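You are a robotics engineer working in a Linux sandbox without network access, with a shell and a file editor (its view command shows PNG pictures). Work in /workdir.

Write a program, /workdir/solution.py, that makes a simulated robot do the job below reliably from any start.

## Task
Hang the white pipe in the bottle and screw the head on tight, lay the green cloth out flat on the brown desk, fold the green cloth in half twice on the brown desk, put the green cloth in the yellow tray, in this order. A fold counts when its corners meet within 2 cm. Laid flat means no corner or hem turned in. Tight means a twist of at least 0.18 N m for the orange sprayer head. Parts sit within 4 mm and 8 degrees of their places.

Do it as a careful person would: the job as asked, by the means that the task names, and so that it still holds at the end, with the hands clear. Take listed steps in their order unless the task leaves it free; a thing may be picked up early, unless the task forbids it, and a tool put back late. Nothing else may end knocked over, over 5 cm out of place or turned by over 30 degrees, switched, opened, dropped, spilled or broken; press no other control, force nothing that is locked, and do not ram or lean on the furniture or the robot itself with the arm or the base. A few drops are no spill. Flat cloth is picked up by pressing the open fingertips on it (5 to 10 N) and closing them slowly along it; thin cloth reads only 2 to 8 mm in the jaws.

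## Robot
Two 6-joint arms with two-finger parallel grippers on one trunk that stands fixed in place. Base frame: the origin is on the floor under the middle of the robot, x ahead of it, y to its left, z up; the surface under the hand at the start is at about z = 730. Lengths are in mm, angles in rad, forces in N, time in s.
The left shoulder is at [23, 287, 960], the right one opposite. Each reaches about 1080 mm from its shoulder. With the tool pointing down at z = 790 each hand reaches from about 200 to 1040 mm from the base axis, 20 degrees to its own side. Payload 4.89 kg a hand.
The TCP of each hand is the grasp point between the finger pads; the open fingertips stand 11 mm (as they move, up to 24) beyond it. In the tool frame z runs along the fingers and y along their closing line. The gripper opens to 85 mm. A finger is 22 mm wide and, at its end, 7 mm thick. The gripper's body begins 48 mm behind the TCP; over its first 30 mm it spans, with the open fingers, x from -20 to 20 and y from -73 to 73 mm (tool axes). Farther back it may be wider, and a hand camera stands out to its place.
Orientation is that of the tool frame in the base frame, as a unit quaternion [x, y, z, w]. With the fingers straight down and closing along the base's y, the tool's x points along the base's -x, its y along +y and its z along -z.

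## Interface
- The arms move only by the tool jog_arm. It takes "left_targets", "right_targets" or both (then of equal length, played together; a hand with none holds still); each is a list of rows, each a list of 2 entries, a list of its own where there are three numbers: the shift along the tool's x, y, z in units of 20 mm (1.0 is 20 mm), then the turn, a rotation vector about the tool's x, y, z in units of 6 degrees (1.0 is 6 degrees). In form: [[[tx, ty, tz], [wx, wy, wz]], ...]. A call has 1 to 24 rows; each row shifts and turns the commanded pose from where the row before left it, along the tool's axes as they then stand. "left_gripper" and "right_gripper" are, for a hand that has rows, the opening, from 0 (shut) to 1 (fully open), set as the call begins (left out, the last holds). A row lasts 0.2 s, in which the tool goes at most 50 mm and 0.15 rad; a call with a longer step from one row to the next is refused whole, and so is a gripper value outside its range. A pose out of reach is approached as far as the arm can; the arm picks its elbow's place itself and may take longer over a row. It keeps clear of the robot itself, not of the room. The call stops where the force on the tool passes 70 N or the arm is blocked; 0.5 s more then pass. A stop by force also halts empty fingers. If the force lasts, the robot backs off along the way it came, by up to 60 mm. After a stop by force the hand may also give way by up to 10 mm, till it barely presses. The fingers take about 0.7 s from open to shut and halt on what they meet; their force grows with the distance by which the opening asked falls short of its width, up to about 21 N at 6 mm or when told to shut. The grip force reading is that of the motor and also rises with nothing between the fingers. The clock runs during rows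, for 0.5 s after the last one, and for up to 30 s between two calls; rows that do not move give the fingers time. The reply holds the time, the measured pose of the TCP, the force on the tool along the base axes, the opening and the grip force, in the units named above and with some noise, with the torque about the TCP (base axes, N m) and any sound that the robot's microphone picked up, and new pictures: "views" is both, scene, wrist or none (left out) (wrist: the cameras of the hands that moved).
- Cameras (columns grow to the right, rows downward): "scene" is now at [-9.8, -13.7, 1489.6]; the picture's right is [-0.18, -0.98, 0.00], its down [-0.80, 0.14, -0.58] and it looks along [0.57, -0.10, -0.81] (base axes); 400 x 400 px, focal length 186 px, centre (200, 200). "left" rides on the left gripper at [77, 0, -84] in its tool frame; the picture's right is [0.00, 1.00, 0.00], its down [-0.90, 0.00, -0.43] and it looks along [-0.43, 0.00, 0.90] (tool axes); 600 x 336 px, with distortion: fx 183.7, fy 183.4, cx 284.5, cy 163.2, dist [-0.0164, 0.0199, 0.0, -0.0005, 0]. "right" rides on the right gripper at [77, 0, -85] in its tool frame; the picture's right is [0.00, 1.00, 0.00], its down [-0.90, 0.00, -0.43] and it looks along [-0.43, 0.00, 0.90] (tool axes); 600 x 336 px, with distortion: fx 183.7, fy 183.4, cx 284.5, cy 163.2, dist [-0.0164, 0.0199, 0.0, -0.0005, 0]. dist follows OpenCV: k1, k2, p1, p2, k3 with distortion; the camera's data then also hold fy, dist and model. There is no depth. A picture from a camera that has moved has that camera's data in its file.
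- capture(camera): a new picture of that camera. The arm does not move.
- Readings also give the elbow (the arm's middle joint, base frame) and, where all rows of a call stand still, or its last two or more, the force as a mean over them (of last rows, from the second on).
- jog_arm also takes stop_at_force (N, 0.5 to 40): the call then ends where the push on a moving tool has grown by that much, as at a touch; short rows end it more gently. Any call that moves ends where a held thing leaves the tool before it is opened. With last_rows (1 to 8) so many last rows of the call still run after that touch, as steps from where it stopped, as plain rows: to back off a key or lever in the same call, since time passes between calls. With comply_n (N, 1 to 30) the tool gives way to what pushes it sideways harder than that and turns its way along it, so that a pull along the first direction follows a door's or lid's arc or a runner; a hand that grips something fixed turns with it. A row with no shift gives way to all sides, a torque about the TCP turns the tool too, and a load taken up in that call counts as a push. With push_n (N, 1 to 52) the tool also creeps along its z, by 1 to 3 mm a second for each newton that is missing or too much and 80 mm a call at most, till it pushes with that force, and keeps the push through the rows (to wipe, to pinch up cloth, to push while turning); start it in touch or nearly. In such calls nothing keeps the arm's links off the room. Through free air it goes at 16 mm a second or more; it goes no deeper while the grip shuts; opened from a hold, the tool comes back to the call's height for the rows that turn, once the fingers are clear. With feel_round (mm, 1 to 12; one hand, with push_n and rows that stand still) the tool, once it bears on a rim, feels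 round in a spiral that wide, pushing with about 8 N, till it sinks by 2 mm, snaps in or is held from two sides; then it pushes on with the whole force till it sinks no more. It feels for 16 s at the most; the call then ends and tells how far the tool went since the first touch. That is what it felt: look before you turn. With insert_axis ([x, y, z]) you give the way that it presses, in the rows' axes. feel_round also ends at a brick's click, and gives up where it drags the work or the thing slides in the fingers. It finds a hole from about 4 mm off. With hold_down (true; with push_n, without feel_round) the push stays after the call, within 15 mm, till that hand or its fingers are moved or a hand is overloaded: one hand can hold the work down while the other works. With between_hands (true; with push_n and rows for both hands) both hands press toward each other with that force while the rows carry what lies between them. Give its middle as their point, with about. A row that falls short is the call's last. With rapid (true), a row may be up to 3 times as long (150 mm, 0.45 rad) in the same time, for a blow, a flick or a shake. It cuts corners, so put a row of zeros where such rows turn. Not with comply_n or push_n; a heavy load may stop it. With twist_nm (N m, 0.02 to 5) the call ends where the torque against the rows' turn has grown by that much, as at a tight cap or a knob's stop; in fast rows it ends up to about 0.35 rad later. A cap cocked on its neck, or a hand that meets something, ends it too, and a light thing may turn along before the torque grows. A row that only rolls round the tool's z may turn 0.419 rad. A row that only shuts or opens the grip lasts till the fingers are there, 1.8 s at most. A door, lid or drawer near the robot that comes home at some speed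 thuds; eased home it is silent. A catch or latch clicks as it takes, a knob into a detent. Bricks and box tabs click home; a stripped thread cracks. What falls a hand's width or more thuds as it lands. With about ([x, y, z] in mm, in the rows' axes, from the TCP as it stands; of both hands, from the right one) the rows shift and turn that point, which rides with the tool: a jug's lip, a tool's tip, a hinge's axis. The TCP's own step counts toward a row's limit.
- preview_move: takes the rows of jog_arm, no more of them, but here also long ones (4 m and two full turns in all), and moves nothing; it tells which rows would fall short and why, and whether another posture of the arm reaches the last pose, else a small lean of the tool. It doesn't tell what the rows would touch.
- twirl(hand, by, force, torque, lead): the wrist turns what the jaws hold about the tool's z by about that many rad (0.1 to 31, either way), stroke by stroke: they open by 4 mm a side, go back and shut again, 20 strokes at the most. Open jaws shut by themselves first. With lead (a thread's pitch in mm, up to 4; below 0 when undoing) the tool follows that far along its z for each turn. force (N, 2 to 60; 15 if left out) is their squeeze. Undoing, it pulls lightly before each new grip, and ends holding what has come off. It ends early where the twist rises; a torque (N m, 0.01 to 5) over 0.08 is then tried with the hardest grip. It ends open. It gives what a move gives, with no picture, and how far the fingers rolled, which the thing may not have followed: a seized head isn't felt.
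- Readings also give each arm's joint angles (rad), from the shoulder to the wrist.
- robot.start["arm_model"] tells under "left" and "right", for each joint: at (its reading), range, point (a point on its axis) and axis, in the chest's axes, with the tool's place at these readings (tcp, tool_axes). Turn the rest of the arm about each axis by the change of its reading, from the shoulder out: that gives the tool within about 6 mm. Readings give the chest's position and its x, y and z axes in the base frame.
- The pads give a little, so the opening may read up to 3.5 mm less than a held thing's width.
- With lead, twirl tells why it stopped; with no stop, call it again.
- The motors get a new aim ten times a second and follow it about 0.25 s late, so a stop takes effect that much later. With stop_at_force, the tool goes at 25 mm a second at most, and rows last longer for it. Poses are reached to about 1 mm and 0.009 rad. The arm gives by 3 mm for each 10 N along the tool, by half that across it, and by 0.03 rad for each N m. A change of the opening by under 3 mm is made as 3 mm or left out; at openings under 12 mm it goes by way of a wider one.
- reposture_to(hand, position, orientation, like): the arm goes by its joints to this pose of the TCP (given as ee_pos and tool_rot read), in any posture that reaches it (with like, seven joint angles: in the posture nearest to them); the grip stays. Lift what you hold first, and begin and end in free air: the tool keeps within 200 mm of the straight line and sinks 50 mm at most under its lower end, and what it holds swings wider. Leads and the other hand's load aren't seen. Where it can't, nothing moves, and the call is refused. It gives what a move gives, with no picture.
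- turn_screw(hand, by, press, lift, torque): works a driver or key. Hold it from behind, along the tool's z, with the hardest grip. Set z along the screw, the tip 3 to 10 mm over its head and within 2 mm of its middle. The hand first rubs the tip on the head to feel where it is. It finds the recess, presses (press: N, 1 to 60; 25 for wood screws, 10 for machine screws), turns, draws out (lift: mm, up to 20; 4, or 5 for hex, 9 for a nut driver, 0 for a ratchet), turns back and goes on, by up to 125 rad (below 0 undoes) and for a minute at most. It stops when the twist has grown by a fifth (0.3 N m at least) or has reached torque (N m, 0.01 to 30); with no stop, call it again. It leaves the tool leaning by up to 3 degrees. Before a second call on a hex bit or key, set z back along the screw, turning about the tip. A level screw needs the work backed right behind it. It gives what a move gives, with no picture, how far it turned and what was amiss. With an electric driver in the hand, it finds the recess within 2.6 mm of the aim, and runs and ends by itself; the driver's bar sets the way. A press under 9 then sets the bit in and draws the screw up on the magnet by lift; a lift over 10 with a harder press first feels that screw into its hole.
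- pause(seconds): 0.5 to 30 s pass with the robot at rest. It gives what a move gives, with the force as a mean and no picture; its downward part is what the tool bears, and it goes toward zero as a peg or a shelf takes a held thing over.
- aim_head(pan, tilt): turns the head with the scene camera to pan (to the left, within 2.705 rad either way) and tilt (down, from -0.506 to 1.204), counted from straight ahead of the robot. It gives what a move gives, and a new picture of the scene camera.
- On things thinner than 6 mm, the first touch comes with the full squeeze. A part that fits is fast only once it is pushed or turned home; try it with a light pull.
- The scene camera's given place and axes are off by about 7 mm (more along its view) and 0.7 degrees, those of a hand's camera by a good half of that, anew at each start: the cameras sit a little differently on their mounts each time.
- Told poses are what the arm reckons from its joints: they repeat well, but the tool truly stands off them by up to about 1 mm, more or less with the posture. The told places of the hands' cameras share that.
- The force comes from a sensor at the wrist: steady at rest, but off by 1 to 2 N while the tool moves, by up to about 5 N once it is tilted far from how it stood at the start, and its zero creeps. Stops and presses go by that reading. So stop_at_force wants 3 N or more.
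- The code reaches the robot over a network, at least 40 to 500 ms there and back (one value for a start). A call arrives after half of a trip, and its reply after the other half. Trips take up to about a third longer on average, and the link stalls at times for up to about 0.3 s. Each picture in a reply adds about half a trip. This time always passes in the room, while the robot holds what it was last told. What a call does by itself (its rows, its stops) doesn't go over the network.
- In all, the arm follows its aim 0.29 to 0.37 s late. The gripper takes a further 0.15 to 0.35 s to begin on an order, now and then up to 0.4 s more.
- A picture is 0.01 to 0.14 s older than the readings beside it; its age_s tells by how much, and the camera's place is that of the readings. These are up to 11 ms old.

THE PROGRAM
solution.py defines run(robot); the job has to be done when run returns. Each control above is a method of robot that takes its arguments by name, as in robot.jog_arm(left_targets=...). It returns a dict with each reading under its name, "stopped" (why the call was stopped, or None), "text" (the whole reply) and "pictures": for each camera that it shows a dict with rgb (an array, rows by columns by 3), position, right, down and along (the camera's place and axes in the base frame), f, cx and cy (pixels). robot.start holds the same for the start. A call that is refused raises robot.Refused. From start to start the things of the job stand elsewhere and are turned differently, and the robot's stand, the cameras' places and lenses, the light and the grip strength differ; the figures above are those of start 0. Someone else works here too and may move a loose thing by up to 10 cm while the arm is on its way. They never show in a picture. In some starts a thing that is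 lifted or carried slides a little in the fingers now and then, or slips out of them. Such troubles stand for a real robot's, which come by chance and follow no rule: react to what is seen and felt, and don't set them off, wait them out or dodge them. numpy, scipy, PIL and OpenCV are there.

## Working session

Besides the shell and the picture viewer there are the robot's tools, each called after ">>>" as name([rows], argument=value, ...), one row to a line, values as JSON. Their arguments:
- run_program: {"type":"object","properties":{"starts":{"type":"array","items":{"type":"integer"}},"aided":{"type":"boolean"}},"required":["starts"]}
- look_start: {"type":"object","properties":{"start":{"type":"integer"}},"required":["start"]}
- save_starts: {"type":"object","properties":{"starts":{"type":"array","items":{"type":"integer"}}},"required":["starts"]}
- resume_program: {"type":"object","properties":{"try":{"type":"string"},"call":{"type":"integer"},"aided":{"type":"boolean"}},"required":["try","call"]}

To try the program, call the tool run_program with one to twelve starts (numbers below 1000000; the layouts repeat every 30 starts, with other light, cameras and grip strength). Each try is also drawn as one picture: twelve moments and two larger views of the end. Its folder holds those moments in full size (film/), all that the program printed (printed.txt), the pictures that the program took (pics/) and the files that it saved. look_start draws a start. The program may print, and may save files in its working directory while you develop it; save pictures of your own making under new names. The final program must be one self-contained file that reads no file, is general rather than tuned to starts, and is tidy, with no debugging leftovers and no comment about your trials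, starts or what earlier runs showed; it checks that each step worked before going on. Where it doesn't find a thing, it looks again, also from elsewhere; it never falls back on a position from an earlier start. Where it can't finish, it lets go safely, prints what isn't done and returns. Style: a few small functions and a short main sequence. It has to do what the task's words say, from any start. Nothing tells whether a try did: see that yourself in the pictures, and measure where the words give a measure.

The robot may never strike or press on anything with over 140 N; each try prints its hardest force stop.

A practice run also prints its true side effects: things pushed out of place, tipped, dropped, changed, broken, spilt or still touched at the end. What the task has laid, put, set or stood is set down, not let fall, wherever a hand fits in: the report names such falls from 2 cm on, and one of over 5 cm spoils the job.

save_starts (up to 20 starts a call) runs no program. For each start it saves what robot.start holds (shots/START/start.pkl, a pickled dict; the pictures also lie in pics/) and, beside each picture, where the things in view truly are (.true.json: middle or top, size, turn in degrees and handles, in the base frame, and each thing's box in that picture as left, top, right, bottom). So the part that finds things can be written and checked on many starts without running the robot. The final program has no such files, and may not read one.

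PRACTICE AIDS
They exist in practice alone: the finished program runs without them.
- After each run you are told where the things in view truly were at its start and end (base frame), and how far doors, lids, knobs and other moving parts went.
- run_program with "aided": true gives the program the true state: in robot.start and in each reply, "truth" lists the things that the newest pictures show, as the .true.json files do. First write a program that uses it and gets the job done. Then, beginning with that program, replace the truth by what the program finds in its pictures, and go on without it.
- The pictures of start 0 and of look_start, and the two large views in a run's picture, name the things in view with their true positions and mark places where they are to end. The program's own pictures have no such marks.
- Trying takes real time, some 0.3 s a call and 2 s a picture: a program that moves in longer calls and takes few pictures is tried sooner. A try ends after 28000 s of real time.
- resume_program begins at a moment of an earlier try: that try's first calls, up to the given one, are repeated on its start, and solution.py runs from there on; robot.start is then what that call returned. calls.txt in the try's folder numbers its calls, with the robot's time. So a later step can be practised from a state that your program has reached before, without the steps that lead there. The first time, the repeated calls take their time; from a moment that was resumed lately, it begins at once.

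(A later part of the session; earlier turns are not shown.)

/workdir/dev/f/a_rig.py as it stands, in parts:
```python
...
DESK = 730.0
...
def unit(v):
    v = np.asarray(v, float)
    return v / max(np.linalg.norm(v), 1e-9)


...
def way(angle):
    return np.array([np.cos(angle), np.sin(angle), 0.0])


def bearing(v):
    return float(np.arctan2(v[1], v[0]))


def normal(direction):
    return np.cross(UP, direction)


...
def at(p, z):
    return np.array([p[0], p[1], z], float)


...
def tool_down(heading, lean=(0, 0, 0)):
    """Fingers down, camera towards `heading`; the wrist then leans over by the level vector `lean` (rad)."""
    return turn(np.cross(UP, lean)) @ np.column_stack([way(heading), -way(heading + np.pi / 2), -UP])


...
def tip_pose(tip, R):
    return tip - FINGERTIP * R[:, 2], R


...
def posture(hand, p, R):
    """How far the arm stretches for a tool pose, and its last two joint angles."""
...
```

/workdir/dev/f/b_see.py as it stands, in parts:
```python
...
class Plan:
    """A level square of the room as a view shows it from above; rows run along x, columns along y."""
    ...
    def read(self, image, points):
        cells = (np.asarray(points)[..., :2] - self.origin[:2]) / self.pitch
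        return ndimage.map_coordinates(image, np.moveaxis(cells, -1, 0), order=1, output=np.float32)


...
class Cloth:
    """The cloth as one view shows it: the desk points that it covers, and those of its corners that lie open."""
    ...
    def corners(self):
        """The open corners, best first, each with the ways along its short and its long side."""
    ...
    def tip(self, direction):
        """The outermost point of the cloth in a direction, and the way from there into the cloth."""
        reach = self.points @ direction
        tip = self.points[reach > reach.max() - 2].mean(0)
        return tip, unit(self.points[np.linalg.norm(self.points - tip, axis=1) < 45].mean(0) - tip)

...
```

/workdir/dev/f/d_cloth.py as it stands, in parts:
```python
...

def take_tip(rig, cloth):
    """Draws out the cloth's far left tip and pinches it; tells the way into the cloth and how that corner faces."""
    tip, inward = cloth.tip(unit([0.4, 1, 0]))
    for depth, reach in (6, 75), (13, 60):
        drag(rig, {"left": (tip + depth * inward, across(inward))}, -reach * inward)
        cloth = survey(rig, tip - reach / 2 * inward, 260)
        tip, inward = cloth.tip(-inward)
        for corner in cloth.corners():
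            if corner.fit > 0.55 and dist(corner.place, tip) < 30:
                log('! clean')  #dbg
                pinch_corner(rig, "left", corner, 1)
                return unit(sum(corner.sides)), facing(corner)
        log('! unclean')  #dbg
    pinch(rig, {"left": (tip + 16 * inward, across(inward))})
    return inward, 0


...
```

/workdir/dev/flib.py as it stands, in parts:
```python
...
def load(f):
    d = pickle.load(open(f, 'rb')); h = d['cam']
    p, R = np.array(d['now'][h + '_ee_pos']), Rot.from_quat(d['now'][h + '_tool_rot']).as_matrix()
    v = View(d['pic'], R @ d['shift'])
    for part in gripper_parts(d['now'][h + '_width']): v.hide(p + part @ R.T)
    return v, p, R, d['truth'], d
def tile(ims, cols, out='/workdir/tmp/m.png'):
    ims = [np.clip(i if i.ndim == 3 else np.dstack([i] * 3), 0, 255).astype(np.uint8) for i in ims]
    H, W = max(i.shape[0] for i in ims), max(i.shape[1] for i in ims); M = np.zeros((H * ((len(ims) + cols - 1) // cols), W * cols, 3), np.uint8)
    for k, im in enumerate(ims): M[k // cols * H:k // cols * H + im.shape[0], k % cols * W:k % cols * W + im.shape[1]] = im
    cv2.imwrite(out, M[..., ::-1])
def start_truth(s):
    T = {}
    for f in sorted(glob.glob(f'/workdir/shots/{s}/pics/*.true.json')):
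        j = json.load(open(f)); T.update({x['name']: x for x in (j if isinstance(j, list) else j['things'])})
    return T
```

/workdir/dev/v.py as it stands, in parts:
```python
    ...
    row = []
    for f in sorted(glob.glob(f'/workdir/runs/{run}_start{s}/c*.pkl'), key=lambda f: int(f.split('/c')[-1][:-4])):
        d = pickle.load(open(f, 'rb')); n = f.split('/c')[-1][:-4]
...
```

```bash
cd /workdir/dev; cat flib.py; cat mock.py
```

```text
import pickle, glob, copy, sys, os, json
for _f in 'a_rig b_see c_bottle d_cloth e_main z_dbg'.split(): exec(compile(open(f'/workdir/dev/f/{_f}.py').read(), _f, 'exec'))
np.set_printoptions(precision=1, suppress=True, linewidth=170)
log = lambda *a: print(*[fmt(x) for x in a])
def load(f):
    d = pickle.load(open(f, 'rb')); h = d['cam']
    p, R = np.array(d['now'][h + '_ee_pos']), Rot.from_quat(d['now'][h + '_tool_rot']).as_matrix()
    v = View(d['pic'], R @ d['shift'])
    for part in gripper_parts(d['now'][h + '_width']): v.hide(p + part @ R.T)
    return v, p, R, d['truth'], d
def tile(ims, cols, out='/workdir/tmp/m.png'):
    ims = [np.clip(i if i.ndim == 3 else np.dstack([i] * 3), 0, 255).astype(np.uint8) for i in ims]
    H, W = max(i.shape[0] for i in ims), max(i.shape[1] for i in ims); M = np.zeros((H * ((len(ims) + cols - 1) // cols), W * cols, 3), np.uint8)
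    for k, im in enumerate(ims): M[k // cols * H:k // cols * H + im.shape[0], k % cols * W:k % cols * W + im.shape[1]] = im
    cv2.imwrite(out, M[..., ::-1])
def start_truth(s):
    T = {}
    for f in sorted(glob.glob(f'/workdir/shots/{s}/pics/*.true.json')):
        j = json.load(open(f)); T.update({x['name']: x for x in (j if isinstance(j, list) else j['things'])})
    return T
exec(open('/workdir/dev/flib.py').read())
EDGE = 560
class Fake:
    """kinematic robot with a drawn plaid cloth"""
    Refused = ValueError
    def __init__(s):
        s.start = pickle.load(open('/workdir/shots/0/start.pkl', 'rb')); s.now = dict(s.start); s.cloth = (at([540, 170], 730), 0.05, 276, 314); s.held = 2.4
    def jog_arm(s, **kw):
        s.now = dict(s.now, stopped=None)
        for h in HANDS:
            rows = kw.get(h + '_targets')
            if not rows: continue
            assert len(rows) <= 24
            p, R = np.array(s.now[h + '_ee_pos'], float), Rot.from_quat(s.now[h + '_tool_rot']).as_matrix()
            for t, w in rows:
                k = 3 if kw.get('rapid') else 1
                assert np.linalg.norm(t) * 20 <= 50 * k and np.radians(np.linalg.norm(w) * 6) <= (0.419 if not any(w[:2]) else .15 * k), (t, w)
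                p = p + R @ t * 20; R = R @ turn(np.radians(w) * 6)
                if p[2] < 755 and R[2, 2] < -.99 and kw.get('stop_at_force'): p[2] = 755; s.now['stopped'] = 'touch'; break
                if not reachable(h, p, R): print('   unreachable', h, p, np.array(posture(h, p, R)), sys._getframe(3).f_code.co_name)
            s.now[h + '_ee_pos'], s.now[h + '_tool_rot'] = p, Rot.from_matrix(R).as_quat()
            if h + '_gripper' in kw:
                assert 0 <= kw[h + '_gripper'] <= 1; s.now[h + '_width'] = max(kw[h + '_gripper'] * 85, s.held)
        return s.now
    def capture(s, camera):
        p, R = np.array(s.now[camera + '_ee_pos']), Rot.from_quat(s.now[camera + '_tool_rot']).as_matrix()
        ax = np.array([[0, 1, 0], [-.903, 0, -.43], [-.43, 0, .903]]) @ R.T; eye = p + R @ CAMERA_AT
        v, u = np.indices((336, 600)); rays = np.stack([(u - 284.5) / 183.7, (v - 163) / 183.7, 0 * u + 1], -1) @ ax
        P = eye + rays * ((732 - eye[2]) / rays[..., 2:]); im = np.zeros((336, 600, 3)) + [150, 115, 80]; im[P[..., 1] > EDGE] = 150
        m, a, d, w = s.cloth; x, y = d / 2 - abs((P - m) @ way(a)), w / 2 - abs((P - m) @ normal(way(a)))
        if d > w: x, y = y, x
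        g = 0.7 * np.cos(2 * np.pi * (x - 15.5) / 16.3) * (x > 6) - np.cos(2 * np.pi * (y - 1.5) / 13.5); inside = (x > 0) & (y > 0)
        im[inside] = np.stack([75 - 15 * g, 100 + 0 * g, 60 - 12 * g], -1)[inside]
        return {'pictures': {camera: dict(rgb=(im + np.random.randn(336, 600, 3)).astype(np.uint8), position=eye, right=ax[0], down=ax[1], along=ax[2], f=183.7, cx=284.5, cy=163)}}
r = Fake(); rig = Rig(r); rig.camera_shift = {h: np.zeros(3) for h in HANDS}; r.truth = {}; G['spy'] = r
rig.park('left'); print('edge', desk_edge(rig))
cl = find_cloth(rig); print(cl.box(), open_side(cl))
print(unfurl(rig, cl)); rig.let_go(HANDS)
for d, w in ((314, 276), (276, 314)):
    r.cloth = (at([540, 170], 730), 0.05, d, w)
    corners = lay_flat(rig, EDGE); print(corners)
    r.cloth = (at([530, EDGE + 23 - 157], 730), 0.0, 138, 314)
    strip = fold_lengthwise(rig, corners, EDGE)
r.cloth = (at([530, EDGE + 23 - 314 + 62], 730), 0.0, 138, 124)
stack = fold_across(rig, strip, EDGE)
_sh = shove
def shove(rig, middle, ahead, pivot, angle, run):
    _sh(rig, middle, ahead, pivot, angle, run); Q = turn(-UP * angle); print('shove', middle, ahead, angle, run, rig.place('left'))
    r.cloth = (pivot + Q @ (r.cloth[0] - pivot) + run * Q @ ahead, r.cloth[1] - angle, 138, 124)
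class T:
    place = at([500, -60], 730)
    def look(s): pass
    def slide(s, g): pass
t = T()
for yaw in np.arange(0, 6.28, .2):
    t.heading = yaw; t.neck = t.place + turn(UP * yaw) @ [79, 56, 0]; ps = landing(t); print('%.1f' % yaw, [int(posture('left', *q).stretch) for q in ps], np.array([posture('left', *q).roll for q in ps]))
put_in_tray(rig, stack, t, EDGE); clear_hands(rig)
```

```bash
cd /workdir/dev; N=-1 python3 v.py 050 4 put_in_tray 222,224,226,227,231,233,229,228 180 400 40 260 1.6; ls /workdir/runs/050_start222 /workdir/runs/050_start222/film | head -40
```

```text
/workdir/runs/050_start222:
c004.pkl
c007.pkl
c018.pkl
c021.pkl
c024.pkl
c027.pkl
c030.pkl
c033.pkl
c036.pkl
c040.pkl
c048.pkl
c053.pkl
c062.pkl
c065.pkl
c068.pkl
c071.pkl
c079.pkl
c131.pkl
c134.pkl
c136.pkl
c138.pkl
c141.pkl
c143.pkl
c149.pkl
c157.pkl
c170.pkl
c184.pkl
c192.pkl
c194.pkl
c195.pkl
c207.pkl
c208.pkl
c223.pkl
c238.pkl
c241.pkl
c244.pkl
c255.pkl
c258.pkl
c267.pkl
```

View /workdir/tmp/m.png

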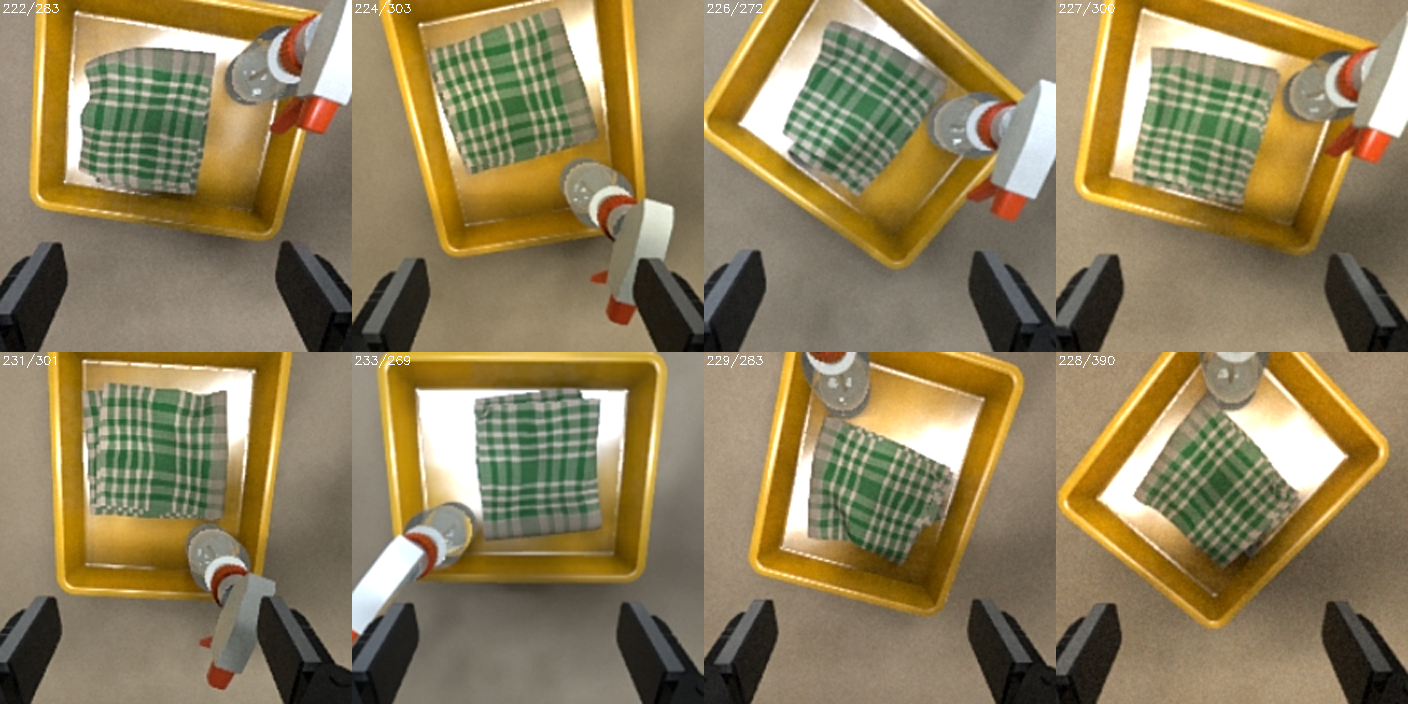

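```bash
cd /workdir/tmp; cat > r1.py <<'E'
exec(open('/workdir/dev/flib.py').read())
for edge in (455, 505, 555, 605):
  for x in (430, 500, 570, 640):
    out=[]
    for b in (1.05, 1.2):
      inward = -way(b + np.pi/4)
      for sg in (-1, 1):
        p, R = tip_pose(np.array([x, edge+3, DESK+5.]), tool_down(bearing(sg*normal(inward)), -1.25*inward))
        out.append('%d/%.2f/%.2f' % tuple(posture('left', p, R)))
    print(edge, x, *out)
E
python3 r1.py; grep -h "grip<clamp<put" /workdir/runs/050_start*/log.txt | cut -c1-120; python3 - <<'E'
import json,glob
for s in (0,1,4,7,13):
    T={}
    for f in sorted(glob.glob(f'/workdir/shots/{s}/pics/*.true.json')):
        j=json.load(open(f)); T.update({x['name']:x for x in (j if isinstance(j,list) else j['things'])})
    print(s,{k:(v.get('centre') or v.get('top'),v.get('size')) for k,v in T.items() if 'pill' in k or 'bed' in k or 'desk' in k})
E
```

```text
455 430 354/2.28/1.28 354/2.28/-1.86 315/2.35/1.23 315/2.35/-1.91
455 500 405/2.41/1.19 405/2.41/-1.95 363/2.49/1.12 363/2.49/-2.02
455 570 459/2.50/1.10 459/2.50/-2.04 414/2.60/0.99 414/2.60/-2.15
455 640 515/2.58/1.01 515/2.58/-2.13 467/2.67/0.85 467/2.67/-2.29
505 430 393/2.23/1.31 393/2.23/-1.83 356/2.31/1.27 356/2.31/-1.88
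505 500 440/2.35/1.23 440/2.35/-1.91 400/2.44/1.17 400/2.44/-1.97
505 570 491/2.45/1.16 491/2.45/-1.98 448/2.55/1.06 448/2.55/-2.08
505 640 545/2.53/1.08 545/2.53/-2.06 499/2.63/0.94 499/2.63/-2.20
555 430 433/2.19/1.33 433/2.19/-1.81 398/2.27/1.29 398/2.27/-1.85
555 500 477/2.31/1.27 477/2.31/-1.88 439/2.39/1.20 439/2.39/-1.94
555 570 526/2.40/1.20 526/2.40/-1.94 484/2.50/1.11 484/2.50/-2.03
555 640 577/2.48/1.13 577/2.48/-2.01 533/2.58/1.01 533/2.58/-2.13
605 430 475/2.16/1.35 475/2.16/-1.79 442/2.24/1.31 442/2.24/-1.84
605 500 517/2.27/1.29 517/2.27/-1.85 480/2.36/1.23 480/2.36/-1.91
605 570 562/2.36/1.23 562/2.36/-1.91 522/2.46/1.15 522/2.46/-1.99
605 640 611/2.44/1.17 611/2.44/-1.97 569/2.54/1.07 569/2.54/-2.08
#272 t565 grip<clamp<put_in_tray {'left_gripper': 0.0} l [451.0, 581.9, 743.8] F[4, -3, 1] Tz-0.28 w4.0 g41
#282 t670 grip<clamp<put_in_tray {'left_gripper': 0.0} l [447.1, 481.9, 743.8] F[-1, -2, 3] Tz0.21 w4.8 g43
#292 t667 grip<clamp<put_in_tray {'left_gripper': 0.0} l [410.5, 632.4, 743.9] F[-3, 0, -2] Tz0.48 w4.3 g23
#262 t583 grip<clamp<put_in_tray {'left_gripper': 0.0} l [465.1, 532.0, 743.9] F[1, 0, 6] Tz-0.02 w4.0 g39
#289 t641 grip<clamp<put_in_tray {'left_gripper': 0.0} l [461.9, 533.3, 743.7] F[-1, 1, 6] Tz0.01 w4.4 g36
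#379 t903 grip<clamp<put_in_tray {'left_gripper': 0.0} l [413.0, 628.6, 744.1] F[2, -1, 4] Tz-0.29 w4.9 g36
#273 t549 grip<clamp<put_in_tray {'left_gripper': 0.0} l [459.9, 481.3, 743.3] F[6, -5, -2] Tz-0.58 w4.4 g31
#256 t528 grip<clamp<put_in_tray {'left_gripper': 0.0} l [451.1, 584.0, 743.8] F[0, 0, 3] Tz-0.01 w3.9 g35
#291 t665 grip<clamp<put_in_tray {'left_gripper': 0.0} l [465.7, 580.9, 743.6] F[0, -2, 2] Tz0.11 w4.5 g35
#259 t578 grip<clamp<put_in_tray {'left_gripper': 0.0} l [410.4, 630.6, 743.5] F[3, -3, 6] Tz-0.31 w4.5 g36
0 {'brown desk': ([613.0, -95.0, 730.0], [1180.0, 826.0])}
1 {'brown desk': ([713.0, -145.0, 730.0], [1180.0, 826.0])}
4 {'brown desk': ([713.0, 5.0, 730.0], [1180.0, 826.0])}
7 {'brown desk': ([663.0, -45.0, 730.0], [1180.0, 826.0])}
13 {'brown desk': ([613.0, -145.0, 730.0], [1180.0, 826.0])}
```

```bash
cd /workdir/dev; python3 s.py 050 c | sed 's/|#.*//' | cut -c1-900; cat cv.py; cat hist.py
```

```text
222: 134 edge 0 clean p2.3 hk0/12 hem p2.9 S348 B0 p3.2 S201 [307x273 g25 a87] o93 [312x274 g15 a93] o99 fits 75 71 85 87 in 4 1 -1 -4 sides 275 279 310 312 true 256 271 313 310 405 411 z 7 1 10 1 fits 80 78 86 87 in 7 3 -3 -7 sides 273 280 309 312 true 260 271 311 311 405 412 z 9 1 9 1 
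223: 132 edge 0 clean p2.5 hk0/14 hk1/7 hem p3.2 S337 B1 p2.5 S283 [272x312 g17 a92] o97 [276x311 g15 a93] o100 fits 76 83 76 85 in 2 2 -2 -2 sides 281 284 309 309 true 271 269 313 306 412 409 z 1 5 1 11 fits 79 81 79 85 in 0 3 -3 0 sides 281 282 311 309 true 271 271 313 306 412 410 z 1 5 1 10 
224: 127 edge 0 unclean unclean p3.2 B1 p2.0 S324 B1 p2.4 S262 [270x310 g26 a90] o95 [273x310 g19 a92] o98 p2.4 p1.5 S280 [272x307 g27 a89] o94 [277x310 g13 a93] o100 fits 68 74 84 72 in -2 2 -2 2 sides 282 282 309 307 true 266 275 314 307 411 413 z 1 1 6 3 fits 71 76 85 80 in -2 1 -1 2 sides 281 281 310 307 true 268 274 314 310 413 414 z 1 1 6 5 
225: 125 edge -1 unclean unclean p3.2 hem p6.4 S223 hem p2.0 S263 hem hem p4.0 S258 [175x302 g98 a34] o39 unclean unclean p4.0 hem p3.2 S244 hem hem hem [194x267 g75 a41] o42 unclean unclean p2.8 hem B1 p2.4 S269 [240x285 g61 a67] o70 [240x285 g61 a67] o70 unclean unclean p3.6 hem p3.2 S281 hk1/2 hem p2.8 S296 B1 p2.4 S248 [247x285 g118 a55] o60 [247x285 g118 a55] o60 p2.8 p3.2 S225 [296x274 g25 a85] o89 [306x272 g24 a90] o94 fits 81 83 42 38 in -12 -7 7 12 sides 273 260 303 298 true 258 237 287 308 405 367 z 19 1 1 5 p3.6 p3.2 S242 [265x283 g23 a76] o81 [265x283 g23 a76] o81 p2.8 p2.0 S242 [284x273 g32 a77] o82 [284x273 g32 a77] o82 unclean unclean p2.8 hk0/15 hem p3.2 S282 B0 p2.8 S233 [304x270 g42 a88] o93 [304x270 g42 a88] o93 p3.2 p2.8 S242 [285x278 g35 a82] o87 [308x271 g32 a90] o95 fits 53 80 61 55 in 15 17 -17 -15 sides 256 279 309 307 true 244 263 288 308 367 413 z 12 4 1 9 fits
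226: 132 edge 0 clean p2.4 hk1/7 hem p2.4 S342 B1 p2.4 S281 [272x312 g15 a91] o97 [276x310 g14 a93] o97 fits 76 87 73 85 in 3 -5 5 -3 sides 283 282 305 310 true 272 270 307 309 411 408 z 1 5 8 6 fits 80 87 77 86 in 2 -3 3 -2 sides 281 280 307 310 true 273 270 309 309 413 409 z 1 5 6 5 
227: 135 edge 1 clean p2.3 B1 p3.6 S313 hk0/9 hem p2.3 S348 B0 p2.9 S224 [311x274 g17 a92] o97 [314x273 g10 a93] o100 fits 76 76 85 87 in -1 2 -2 1 sides 281 281 314 312 true 269 269 314 310 413 412 z 2 1 14 3 fits 78 79 85 86 in 0 4 -4 0 sides 278 281 314 311 true 273 269 313 311 415 412 z 1 1 14 3 
228: 122 edge -2 unclean clean p2.4 B1 p2.4 S316 B1 p2.4 S253 [172x323 g127 a32] o34 [172x323 g127 a32] o34 unclean unclean p2.4 hk0/14 hem p2.1 REACH#208 S255 B1 p8.8 S299 hk0/8 hem p2.4 S297 hk0/8 hem p2.4 S295 [232x307 g146 a50] o54 p2.4 SLIP#278 p2.1 S280 [266x312 g21 a90] o95 [278x310 g15 a95] o100 fits 84 80 83 71 in -14 6 -6 14 sides 283 278 312 298 true 269 264 309 300 390 418 z 10 1 1 21 fits 80 81 83 69 in -12 6 -6 12 sides 279 276 314 302 true 269 268 310 304 396 418 z 10 1 1 17 
229: 128 edge 0 clean p2.8 hk1/8 hem p2.4 S352 B1 p2.4 S291 B0 p2.8 S226 [312x276 g19 a91] o97 [312x275 g11 a93] o100 fits 73 67 82 85 in 6 7 -7 -6 sides 275 284 315 315 true 266 270 315 311 411 414 z 1 1 1 8 fits 82 75 83 85 in 4 4 -4 -4 sides 277 283 313 313 true 270 272 314 311 413 414 z 1 1 1 8 
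230: 124 edge 2 clean p2.4 hk1/8 hem p2.1 S290 B1 p2.4 S284 [264x312 g14 a88] o94 [271x309 g11 a93] o99 fits 72 85 75 85 in 3 -6 6 -3 sides 283 281 306 313 true 269 272 312 310 412 411 z 2 1 1 1 fits 80 86 76 86 in 2 -3 3 -2 sides 282 281 310 313 true 271 272 313 310 414 411 z 1 1 1 1 
231: 125 edge -1 clean p2.8 hem B0 p3.2 S217 [284x257 g57 a65] o69 [284x257 g57 a65] o69 clean p2.5 hk0/8 hem p2.5 S344 B0 p2.5 S225 [309x273 g15 a92] o98 [311x275 g12 a93] o100 fits 76 80 85 85 in 1 -2 2 -1 sides 279 279 316 318 true 270 274 315 312 415 415 z 1 1 2 7 fits 78 82 84 86 in 2 -1 1 -2 sides 278 279 315 317 true 273 273 315 313 417 416 z 1 1 3 6 
232: 125 edge 0 clean p2.4 B0 p2.8 S286 B1 p2.4 S283 [272x310 g12 a92] o98 [274x308 g10 a93] o100 fits 78 86 77 84 in 1 -4 4 -1 sides 284 282 307 310 true 274 275 311 310 413 415 z 1 1 1 2 fits 81 87 78 85 in 0 -3 3 0 sides 283 282 308 310 true 275 275 312 310 414 415 z 1 1 1 2 
233: 127 edge -1 clean p2.4 hk1/5 hem p3.5 S255 B1 p1.6 S285 [271x305 g10 a90] o97 [275x308 g10 a92] o99 fits 76 84 66 88 in 8 -9 9 -8 sides 283 282 298 310 true 275 272 308 312 413 415 z 1 1 2 3 fits 80 84 74 87 in 4 -5 5 -4 sides 282 281 302 309 true 275 273 308 311 413 415 z 1 1 2 2 
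#!/usr/bin/env python3
"""cv.py run cols [starts]: close top views of corners in the inspect captures (first inspection of each series)"""
exec(open('/workdir/dev/flib.py').read())
run, cols = sys.argv[1], int(sys.argv[2]); ims = []
for r in sorted(glob.glob(f'/workdir/runs/{run}_start*'), key=lambda r: int(r.split('start')[1])):
    s = r.split('start')[1]
    if len(sys.argv) > 3 and s not in sys.argv[3].split(','): continue
    fs = [f for f in sorted(glob.glob(r + '/c*.pkl'), key=lambda f: int(f.split('/c')[-1][:-4]))]
    who = [pickle.load(open(f, 'rb'))['who'] for f in fs]; n = 0
    for i, f in enumerate(fs):
        if not who[i].startswith('inspect') or (who[i - 2].startswith('inspect') and who[i - 1].startswith('inspect')): continue
        n += 1
        if n > int(os.environ.get('N', 2)): break
        v, p, R, T, d = load(f); K = np.array(T['green cloth']['own_corners'], float); cs = Cloth(v, p).corners()
        for k in sorted(np.argsort(np.linalg.norm(K[:, :2] - p[:2], axis=1))[:2]):
            m = K[k] + 22 * unit(K.mean(0) - K[k]); P = Plan(v, m, 48, 732, 0.6)
            im = np.ascontiguousarray(np.clip(P.rgb[::-1, ::-1] * 115 / max(np.median(v.rgb), 30), 0, 255).astype(np.uint8))
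            px = lambda q: (int((m[1] + 48 - q[1]) / .6), int((m[0] + 48 - q[0]) / .6))
            cv2.circle(im, px(K[k]), 2, (255, 0, 0), -1); c = min(cs, key=lambda c: dist(c.place, K[k])); cv2.circle(im, px(c.place), 3, (0, 0, 255), 1)
            cv2.putText(im, '%s/%s k%d f%d z%d' % (s, f.split('/c')[-1][:-4], k, c.fit * 100, K[k, 2] - 730), (2, 10), 0, .35, (255, 255, 255)); ims.append(im)
tile(ims, cols)
#!/usr/bin/env python3
"""hist.py run [starts]: which own corner each pinch took, and the diagonals at each flat survey"""
import sys,glob,re,json,numpy as np
for r in sorted(glob.glob(f'/workdir/runs/{sys.argv[1]}_start*'), key=lambda r: int(r.split('start')[1])):
    s=r.split('start')[1]
    if len(sys.argv)>2 and s not in sys.argv[2].split(','): continue
    K=None; out=[]; pend=[]; K0=None
    for l in open(r+'/log.txt'):
        m=re.search(r'cloth (\[\[.*?\]\]) ([\d.]+)',l)
        if m and l.strip().startswith('='): K=np.array(json.loads(m.group(1)),float)
        if l.startswith('#') and ' pinch<' in l and 'push_n' in l and K is not None and 'fold_l' not in l:
            for h,p in re.findall(r' ([lr]) (\[[^\]]*\]) F',l):
                p=np.array(json.loads(p)); k=np.argmin(np.linalg.norm(K[:,:2]-p[:2],axis=1)); pend.append('%s%d(%d)'%(h,k,np.linalg.norm(K[k,:2]-p[:2])))
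        if l.startswith('! p') and not l.startswith('! pd') and pend: out.append(''.join(pend)+':'+l[3:].strip()); pend=[]
        if l.startswith('! S'): out.append('S')
        if l.startswith('! [') and '] o' in l:
            t=l[2:].strip()
            if int(t.split(' o')[-1] or 0)>=93: out.append('{%s d%d/%d z%s}'%(t.split()[1],np.linalg.norm((K[0]-K[2])[:2]),np.linalg.norm((K[1]-K[3])[:2]),','.join(str(int(z-730)) for z in K[:,2])))
        if l.startswith('! |'): out.append('FOLD')
        if l.startswith('! brush'): out.append('brush')
    print(s,' '.join(out)); print()
```

```bash
cd /workdir/dev; cat > ft.py <<'E'
#!/usr/bin/env python3
"""ft.py run starts [cols] : top views around the first take_tip, with true corners (red, number/height) and detected corners (blue, fit)"""
exec(open('/workdir/dev/flib.py').read())
run = sys.argv[1]; ims = []; cols = int(sys.argv[3]) if len(sys.argv) > 3 else 3; HALF = int(os.environ.get('H', 130)); PIT = float(os.environ.get('P', .8))
for s in sys.argv[2].split(','):
    fs = sorted(glob.glob(f'/workdir/runs/{run}_start{s}/c*.pkl'), key=lambda f: int(f.split('/c')[-1][:-4]))
    who = [pickle.load(open(f, 'rb'))['who'] for f in fs]
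    idx = [i for i, w in enumerate(who) if 'take_tip' in w]; i0 = idx[0]
    use = [i0 - 1] + [i for i in idx if i < i0 + cols - 1]
    for j in range(cols):
        if j >= len(use): ims.append(np.zeros((10, 10, 3))); continue
        f = fs[use[j]]; v, p, R, T, d = load(f); K = np.array(T['green cloth']['own_corners'], float); m = at(T['green cloth']['centre'], DESK)
        cl = Cloth(v, m); m = cl.middle; P = Plan(v, m, HALF, 732, PIT)
        im = np.ascontiguousarray(np.clip(P.rgb[::-1, ::-1] * 115 / max(np.median(v.rgb), 30), 0, 255).astype(np.uint8))
        px = lambda q: (int((m[1] + HALF - q[1]) / PIT), int((m[0] + HALF - q[0]) / PIT))
        for k in range(4): cv2.circle(im, px(K[k]), 3, (255, 0, 0), -1); cv2.putText(im, '%d/%d' % (k, K[k, 2] - 730), px(K[k] + [4, -4, 0]), 0, .4, (255, 60, 60))
        for c in cl.corners(): cv2.circle(im, px(c.place), 5, (0, 0, 255), 1); cv2.putText(im, '%d' % (c.fit * 100), px(c.place + [-14, 10, 0]), 0, .4, (0, 0, 255))
        cv2.circle(im, px(cl.tip(unit([0.4, 1, 0]))[0]), 3, (255, 255, 0), -1)
        cv2.putText(im, s + '/' + f.split('/c')[-1][:-4], (2, 12), 0, .4, (255, 255, 255)); ims.append(im)
tile(ims, int(os.environ.get('C', cols)))
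E
python3 ft.py 050 224,225,228,231
```

```text
(no output)
```

View /workdir/tmp/m.png

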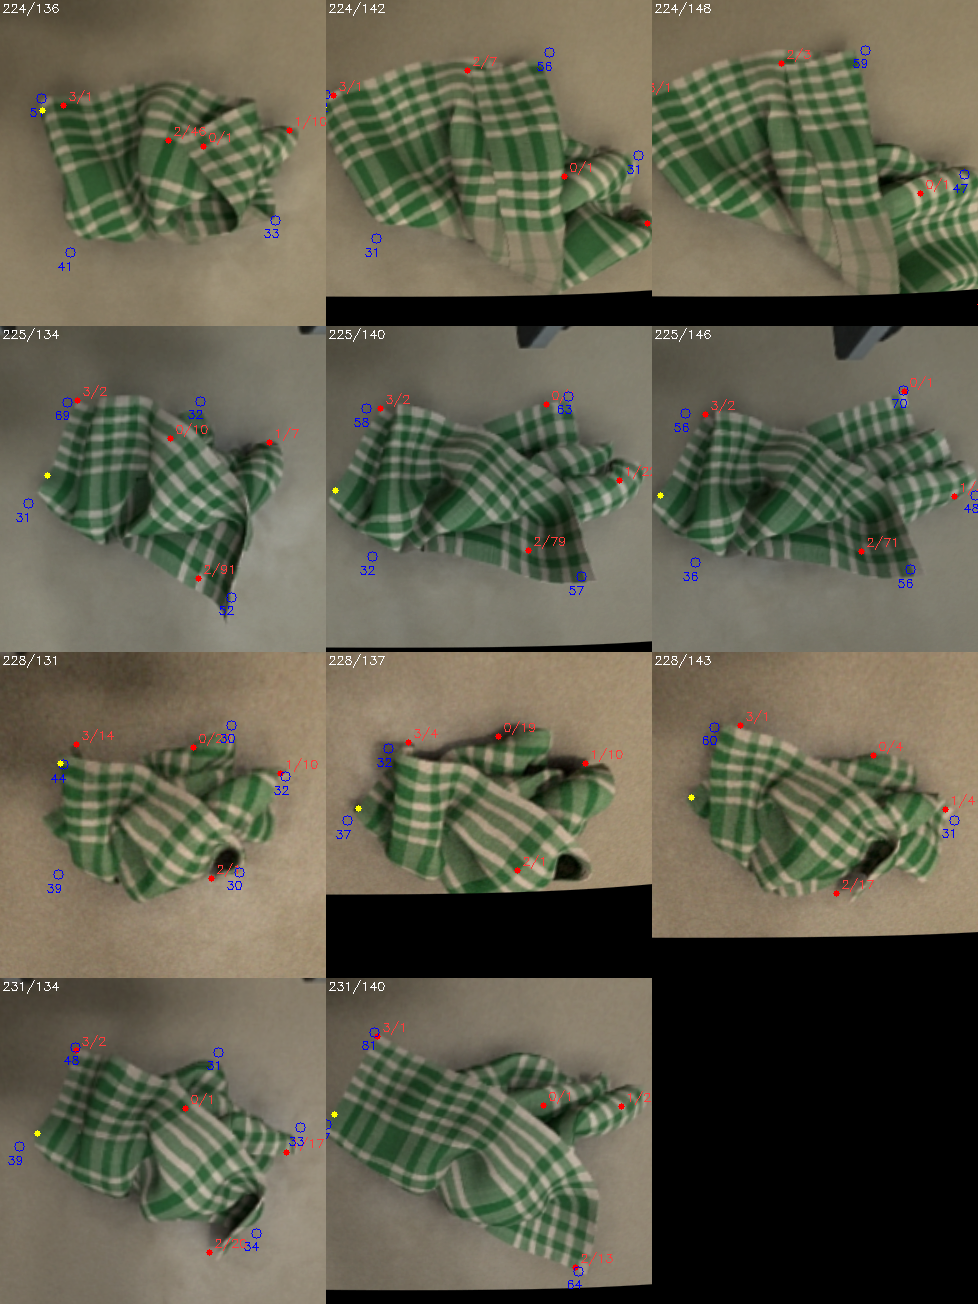

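```bash
cd /workdir/dev; cat > t_tip.py <<'E'
exec(open('/workdir/dev/flib.py').read())
for r in sorted(glob.glob('/workdir/runs/04[89]_start*') + glob.glob('/workdir/runs/050_start*')):
    fs = sorted(glob.glob(r + '/c*.pkl'), key=lambda f: int(f.split('/c')[-1][:-4]))
    who = [pickle.load(open(f, 'rb'))['who'] for f in fs]
    idx = [i for i, w in enumerate(who) if 'take_tip' in w]
    if not idx: continue
    out = []
    for j, i in enumerate([idx[0] - 1] + [i for i in idx if i < idx[0] + 2]):
        v, p, R, T, d = load(fs[i]); K = np.array(T['green cloth']['own_corners'], float)
        cl = Cloth(v, at(T['green cloth']['centre'], DESK)); near = lambda q: 'k%d:%d' % (np.argmin(np.linalg.norm((K - q)[:, :2], axis=1)), np.linalg.norm((K - q)[:, :2], axis=1).min())
        cs = cl.corners()
        if j == 0: out.append('az%d z%d ' % (np.degrees(bearing(K[3] - cl.middle)), K[3, 2] - 730) + ' '.join(near(cl.tip(unit([a, 1, 0]))[0]) for a in (.4, .7, 1, 1.5)))
        out.append('[' + ' '.join('%d/%s' % (c.fit * 100, near(c.place)) for c in cs[:3]) + ']')
    print(r.split('/')[-1], *out)
E
python3 t_tip.py; python3 - <<'E'
exec(open('/workdir/dev/flib.py').read())
for s in range(30):
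    T = start_truth(s); c = T.get('green cloth')
    if not c: print(s, None); continue
    K = np.array(c['own_corners'], float); m = np.array(c['centre'])
    print(s, np.round(m), *['%d@%d z%d' % (np.hypot(*(k - m)[:2]), np.degrees(bearing(k - m)), k[2] - 730) for k in K], sep='  |  ')
E
```

```text
049_start210 az63 z2 k3:11 k3:10 k3:10 k3:10 [53/k3:5 35/k1:23 33/k2:41] [69/k3:1 43/k3:81 43/k2:21]
049_start212 az81 z8 k3:8 k3:7 k0:31 k0:34 [45/k2:78 39/k0:47 34/k1:22] [41/k3:17]
049_start213 az44 z1 k3:34 k3:17 k3:16 k3:16 [37/k2:63 35/k3:8] [73/k3:2 42/k3:70 37/k0:42]
049_start215 az84 z1 k3:11 k3:20 k3:39 k3:50 [46/k2:57 45/k2:73 44/k0:54] [77/k3:2 44/k2:117 31/k2:91]
049_start216 az77 z1 k3:12 k3:14 k3:20 k3:20 [62/k3:7 44/k0:45 38/k2:24] [84/k3:1 49/k3:83 43/k2:18]
049_start217 az69 z2 k3:13 k3:12 k3:13 k3:13 [59/k2:55 43/k3:14 41/k2:105] [76/k3:0 30/k1:22]
049_start218 az70 z2 k3:12 k3:11 k3:11 k3:11 [50/k3:9 40/k1:13 30/k2:34] [84/k3:4 54/k3:84 44/k2:71]
049_start219 az81 z1 k3:12 k3:12 k3:17 k0:42 [61/k3:4 46/k2:50 34/k3:92] [87/k3:2 61/k3:84 33/k2:81]
049_start220 az51 z5 k3:10 k3:10 k3:10 k3:12 [58/k2:64 40/k1:3 34/k0:34] [47/k0:37 36/k2:64 30/k1:93]
049_start221 az78 z2 k3:11 k3:11 k3:10 k3:11 [62/k3:7 41/k3:96] [66/k3:17 59/k2:14 51/k3:87]
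050_start222 az71 z6 k3:4 k3:5 k3:7 k3:8 [41/k3:100 39/k3:2 32/k0:57] [85/k3:2 62/k3:84 32/k1:18]
050_start223 az81 z2 k3:10 k3:10 k3:10 k0:29 [65/k3:6 40/k1:23 35/k3:95] [87/k3:3 53/k3:85 38/k2:8]
050_start224 az60 z1 k3:17 k3:17 k3:12 k3:10 [51/k3:18 41/k3:117 33/k1:72] [56/k2:67 52/k3:7 31/k1:55] [59/k2:67 54/k3:22 47/k0:38]
050_start225 az44 z2 k3:64 k3:10 k3:8 k3:8 [69/k3:8 52/k2:30 32/k0:38] [63/k0:18 58/k3:11 57/k2:47] [70/k0:0 56/k3:15 56/k2:41]
050_start226 az72 z2 k3:9 k3:9 k3:9 k3:12 [51/k2:5 48/k3:8 34/k1:6] [82/k3:3 49/k2:13 37/k3:108]
050_start227 az63 z2 k3:9 k3:8 k3:8 k3:8 [46/k3:5 30/k2:20] [87/k3:3 64/k2:10 53/k1:13]
050_start228 az50 z14 k3:19 k3:19 k3:18 k3:16 [44/k3:19 39/k3:104 32/k1:4] [37/k3:79 32/k3:16] [60/k3:20 31/k1:11]
050_start229 az81 z2 k3:10 k3:11 k3:12 k0:53 [47/k2:101 44/k3:15 39/k2:50] [67/k3:3 41/k2:100 31/k1:23]
050_start230 az82 z2 k3:11 k3:10 k3:15 k0:35 [62/k3:3 38/k2:48 35/k0:47] [85/k3:3 62/k3:84 41/k1:23]
050_start231 az43 z2 k3:73 k3:10 k3:8 k3:8 [48/k3:2 39/k3:89 34/k2:40] [81/k3:4 64/k2:3 57/k3:81]
050_start232 az78 z1 k3:8 k3:8 k3:15 k3:24 [52/k3:3 41/k1:14 39/k2:34] [74/k3:2 34/k2:71]
050_start233 az69 z1 k3:11 k3:9 k3:13 k3:14 [62/k3:2 44/k2:51 30/k3:91] [85/k3:2 54/k3:83 40/k2:85]
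0  |  [594. 196. 753.]  |  25@-15 z4  |  105@-70 z17  |  71@-104 z7  |  110@64 z2
1  |  [634. 144. 752.]  |  30@-29 z1  |  102@-76 z16  |  62@-156 z31  |  114@57 z2
2  |  [540. 185. 749.]  |  53@19 z2  |  117@-34 z28  |  42@171 z1  |  108@83 z8
3  |  [583. 212. 752.]  |  46@-19 z1  |  106@-71 z11  |  71@138 z3  |  97@46 z1
4  |  [713. 280. 752.]  |  36@-6 z2  |  103@-83 z26  |  59@-135 z1  |  112@70 z2
5  |  [691. 148. 754.]  |  27@17 z5  |  97@-47 z9  |  43@-166 z57  |  122@87 z1
6  |  [584. 294. 752.]  |  28@4 z1  |  93@-51 z15  |  90@-84 z1  |  104@80 z1
7  |  [571. 212. 749.]  |  31@-16 z1  |  102@-56 z9  |  46@-160 z36  |  128@72 z2
8  |  [707. 222. 753.]  |  31@-3 z1  |  96@-56 z12  |  63@-138 z25  |  112@73 z2
9  |  [602. 219. 749.]  |  31@10 z1  |  92@-51 z10  |  60@-154 z18  |  109@84 z1
10  |  [635. 299. 753.]  |  55@-12 z1  |  102@-65 z31  |  55@147 z1  |  103@56 z5
11  |  [595. 271. 751.]  |  36@12 z3  |  107@-50 z27  |  80@-95 z1  |  105@81 z2
12  |  [639. 293. 754.]  |  32@-10 z1  |  90@-64 z12  |  93@-101 z6  |  101@71 z6
13  |  [632. 118. 747.]  |  34@22 z1  |  109@-50 z28  |  91@-88 z1  |  104@83 z2
14  |  [648. 342. 751.]  |  25@-51 z1  |  93@-71 z10  |  22@20 z46  |  104@61 z1
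15  |  [657. 351. 756.]  |  42@-5 z10  |  91@-64 z7  |  74@-159 z91  |  101@45 z2
16  |  [589. 209. 751.]  |  50@11 z8  |  104@-54 z16  |  94@-101 z1  |  112@73 z2
17  |  [645. 240. 753.]  |  39@-11 z5  |  90@-73 z21  |  87@-135 z37  |  112@64 z2
18  |  [617. 284. 753.]  |  61@-19 z20  |  98@-67 z10  |  59@-142 z1  |  93@50 z14
19  |  [713. 117. 752.]  |  26@-6 z1  |  101@-42 z11  |  51@-145 z33  |  111@83 z2
20  |  [683. 246. 750.]  |  37@10 z2  |  95@-50 z24  |  55@-142 z21  |  105@85 z2
21  |  [615. 275. 753.]  |  32@-19 z1  |  92@-92 z17  |  89@-160 z20  |  108@44 z2
22  |  [502. 239. 752.]  |  27@-4 z1  |  101@-51 z15  |  77@-121 z41  |  109@80 z1
23  |  [662. 330. 754.]  |  34@0 z1  |  96@-48 z8  |  42@171 z46  |  99@71 z1
24  |  [652. 204. 752.]  |  31@-1 z21  |  106@-56 z15  |  89@-96 z1  |  103@82 z2
25  |  [691. 235. 750.]  |  28@-24 z1  |  97@-59 z9  |  86@-136 z38  |  114@65 z2
26  |  [582. 201. 751.]  |  31@-3 z1  |  94@-55 z16  |  65@-157 z21  |  111@67 z2
27  |  [584. 170. 751.]  |  44@-18 z5  |  89@-93 z17  |  57@180 z14  |  105@48 z2
28  |  [624. 182. 755.]  |  43@1 z5  |  96@-51 z9  |  72@-130 z71  |  102@74 z10
29  |  [563. 337. 750.]  |  39@-37 z1  |  111@-94 z13  |  60@-119 z3  |  99@44 z2
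```

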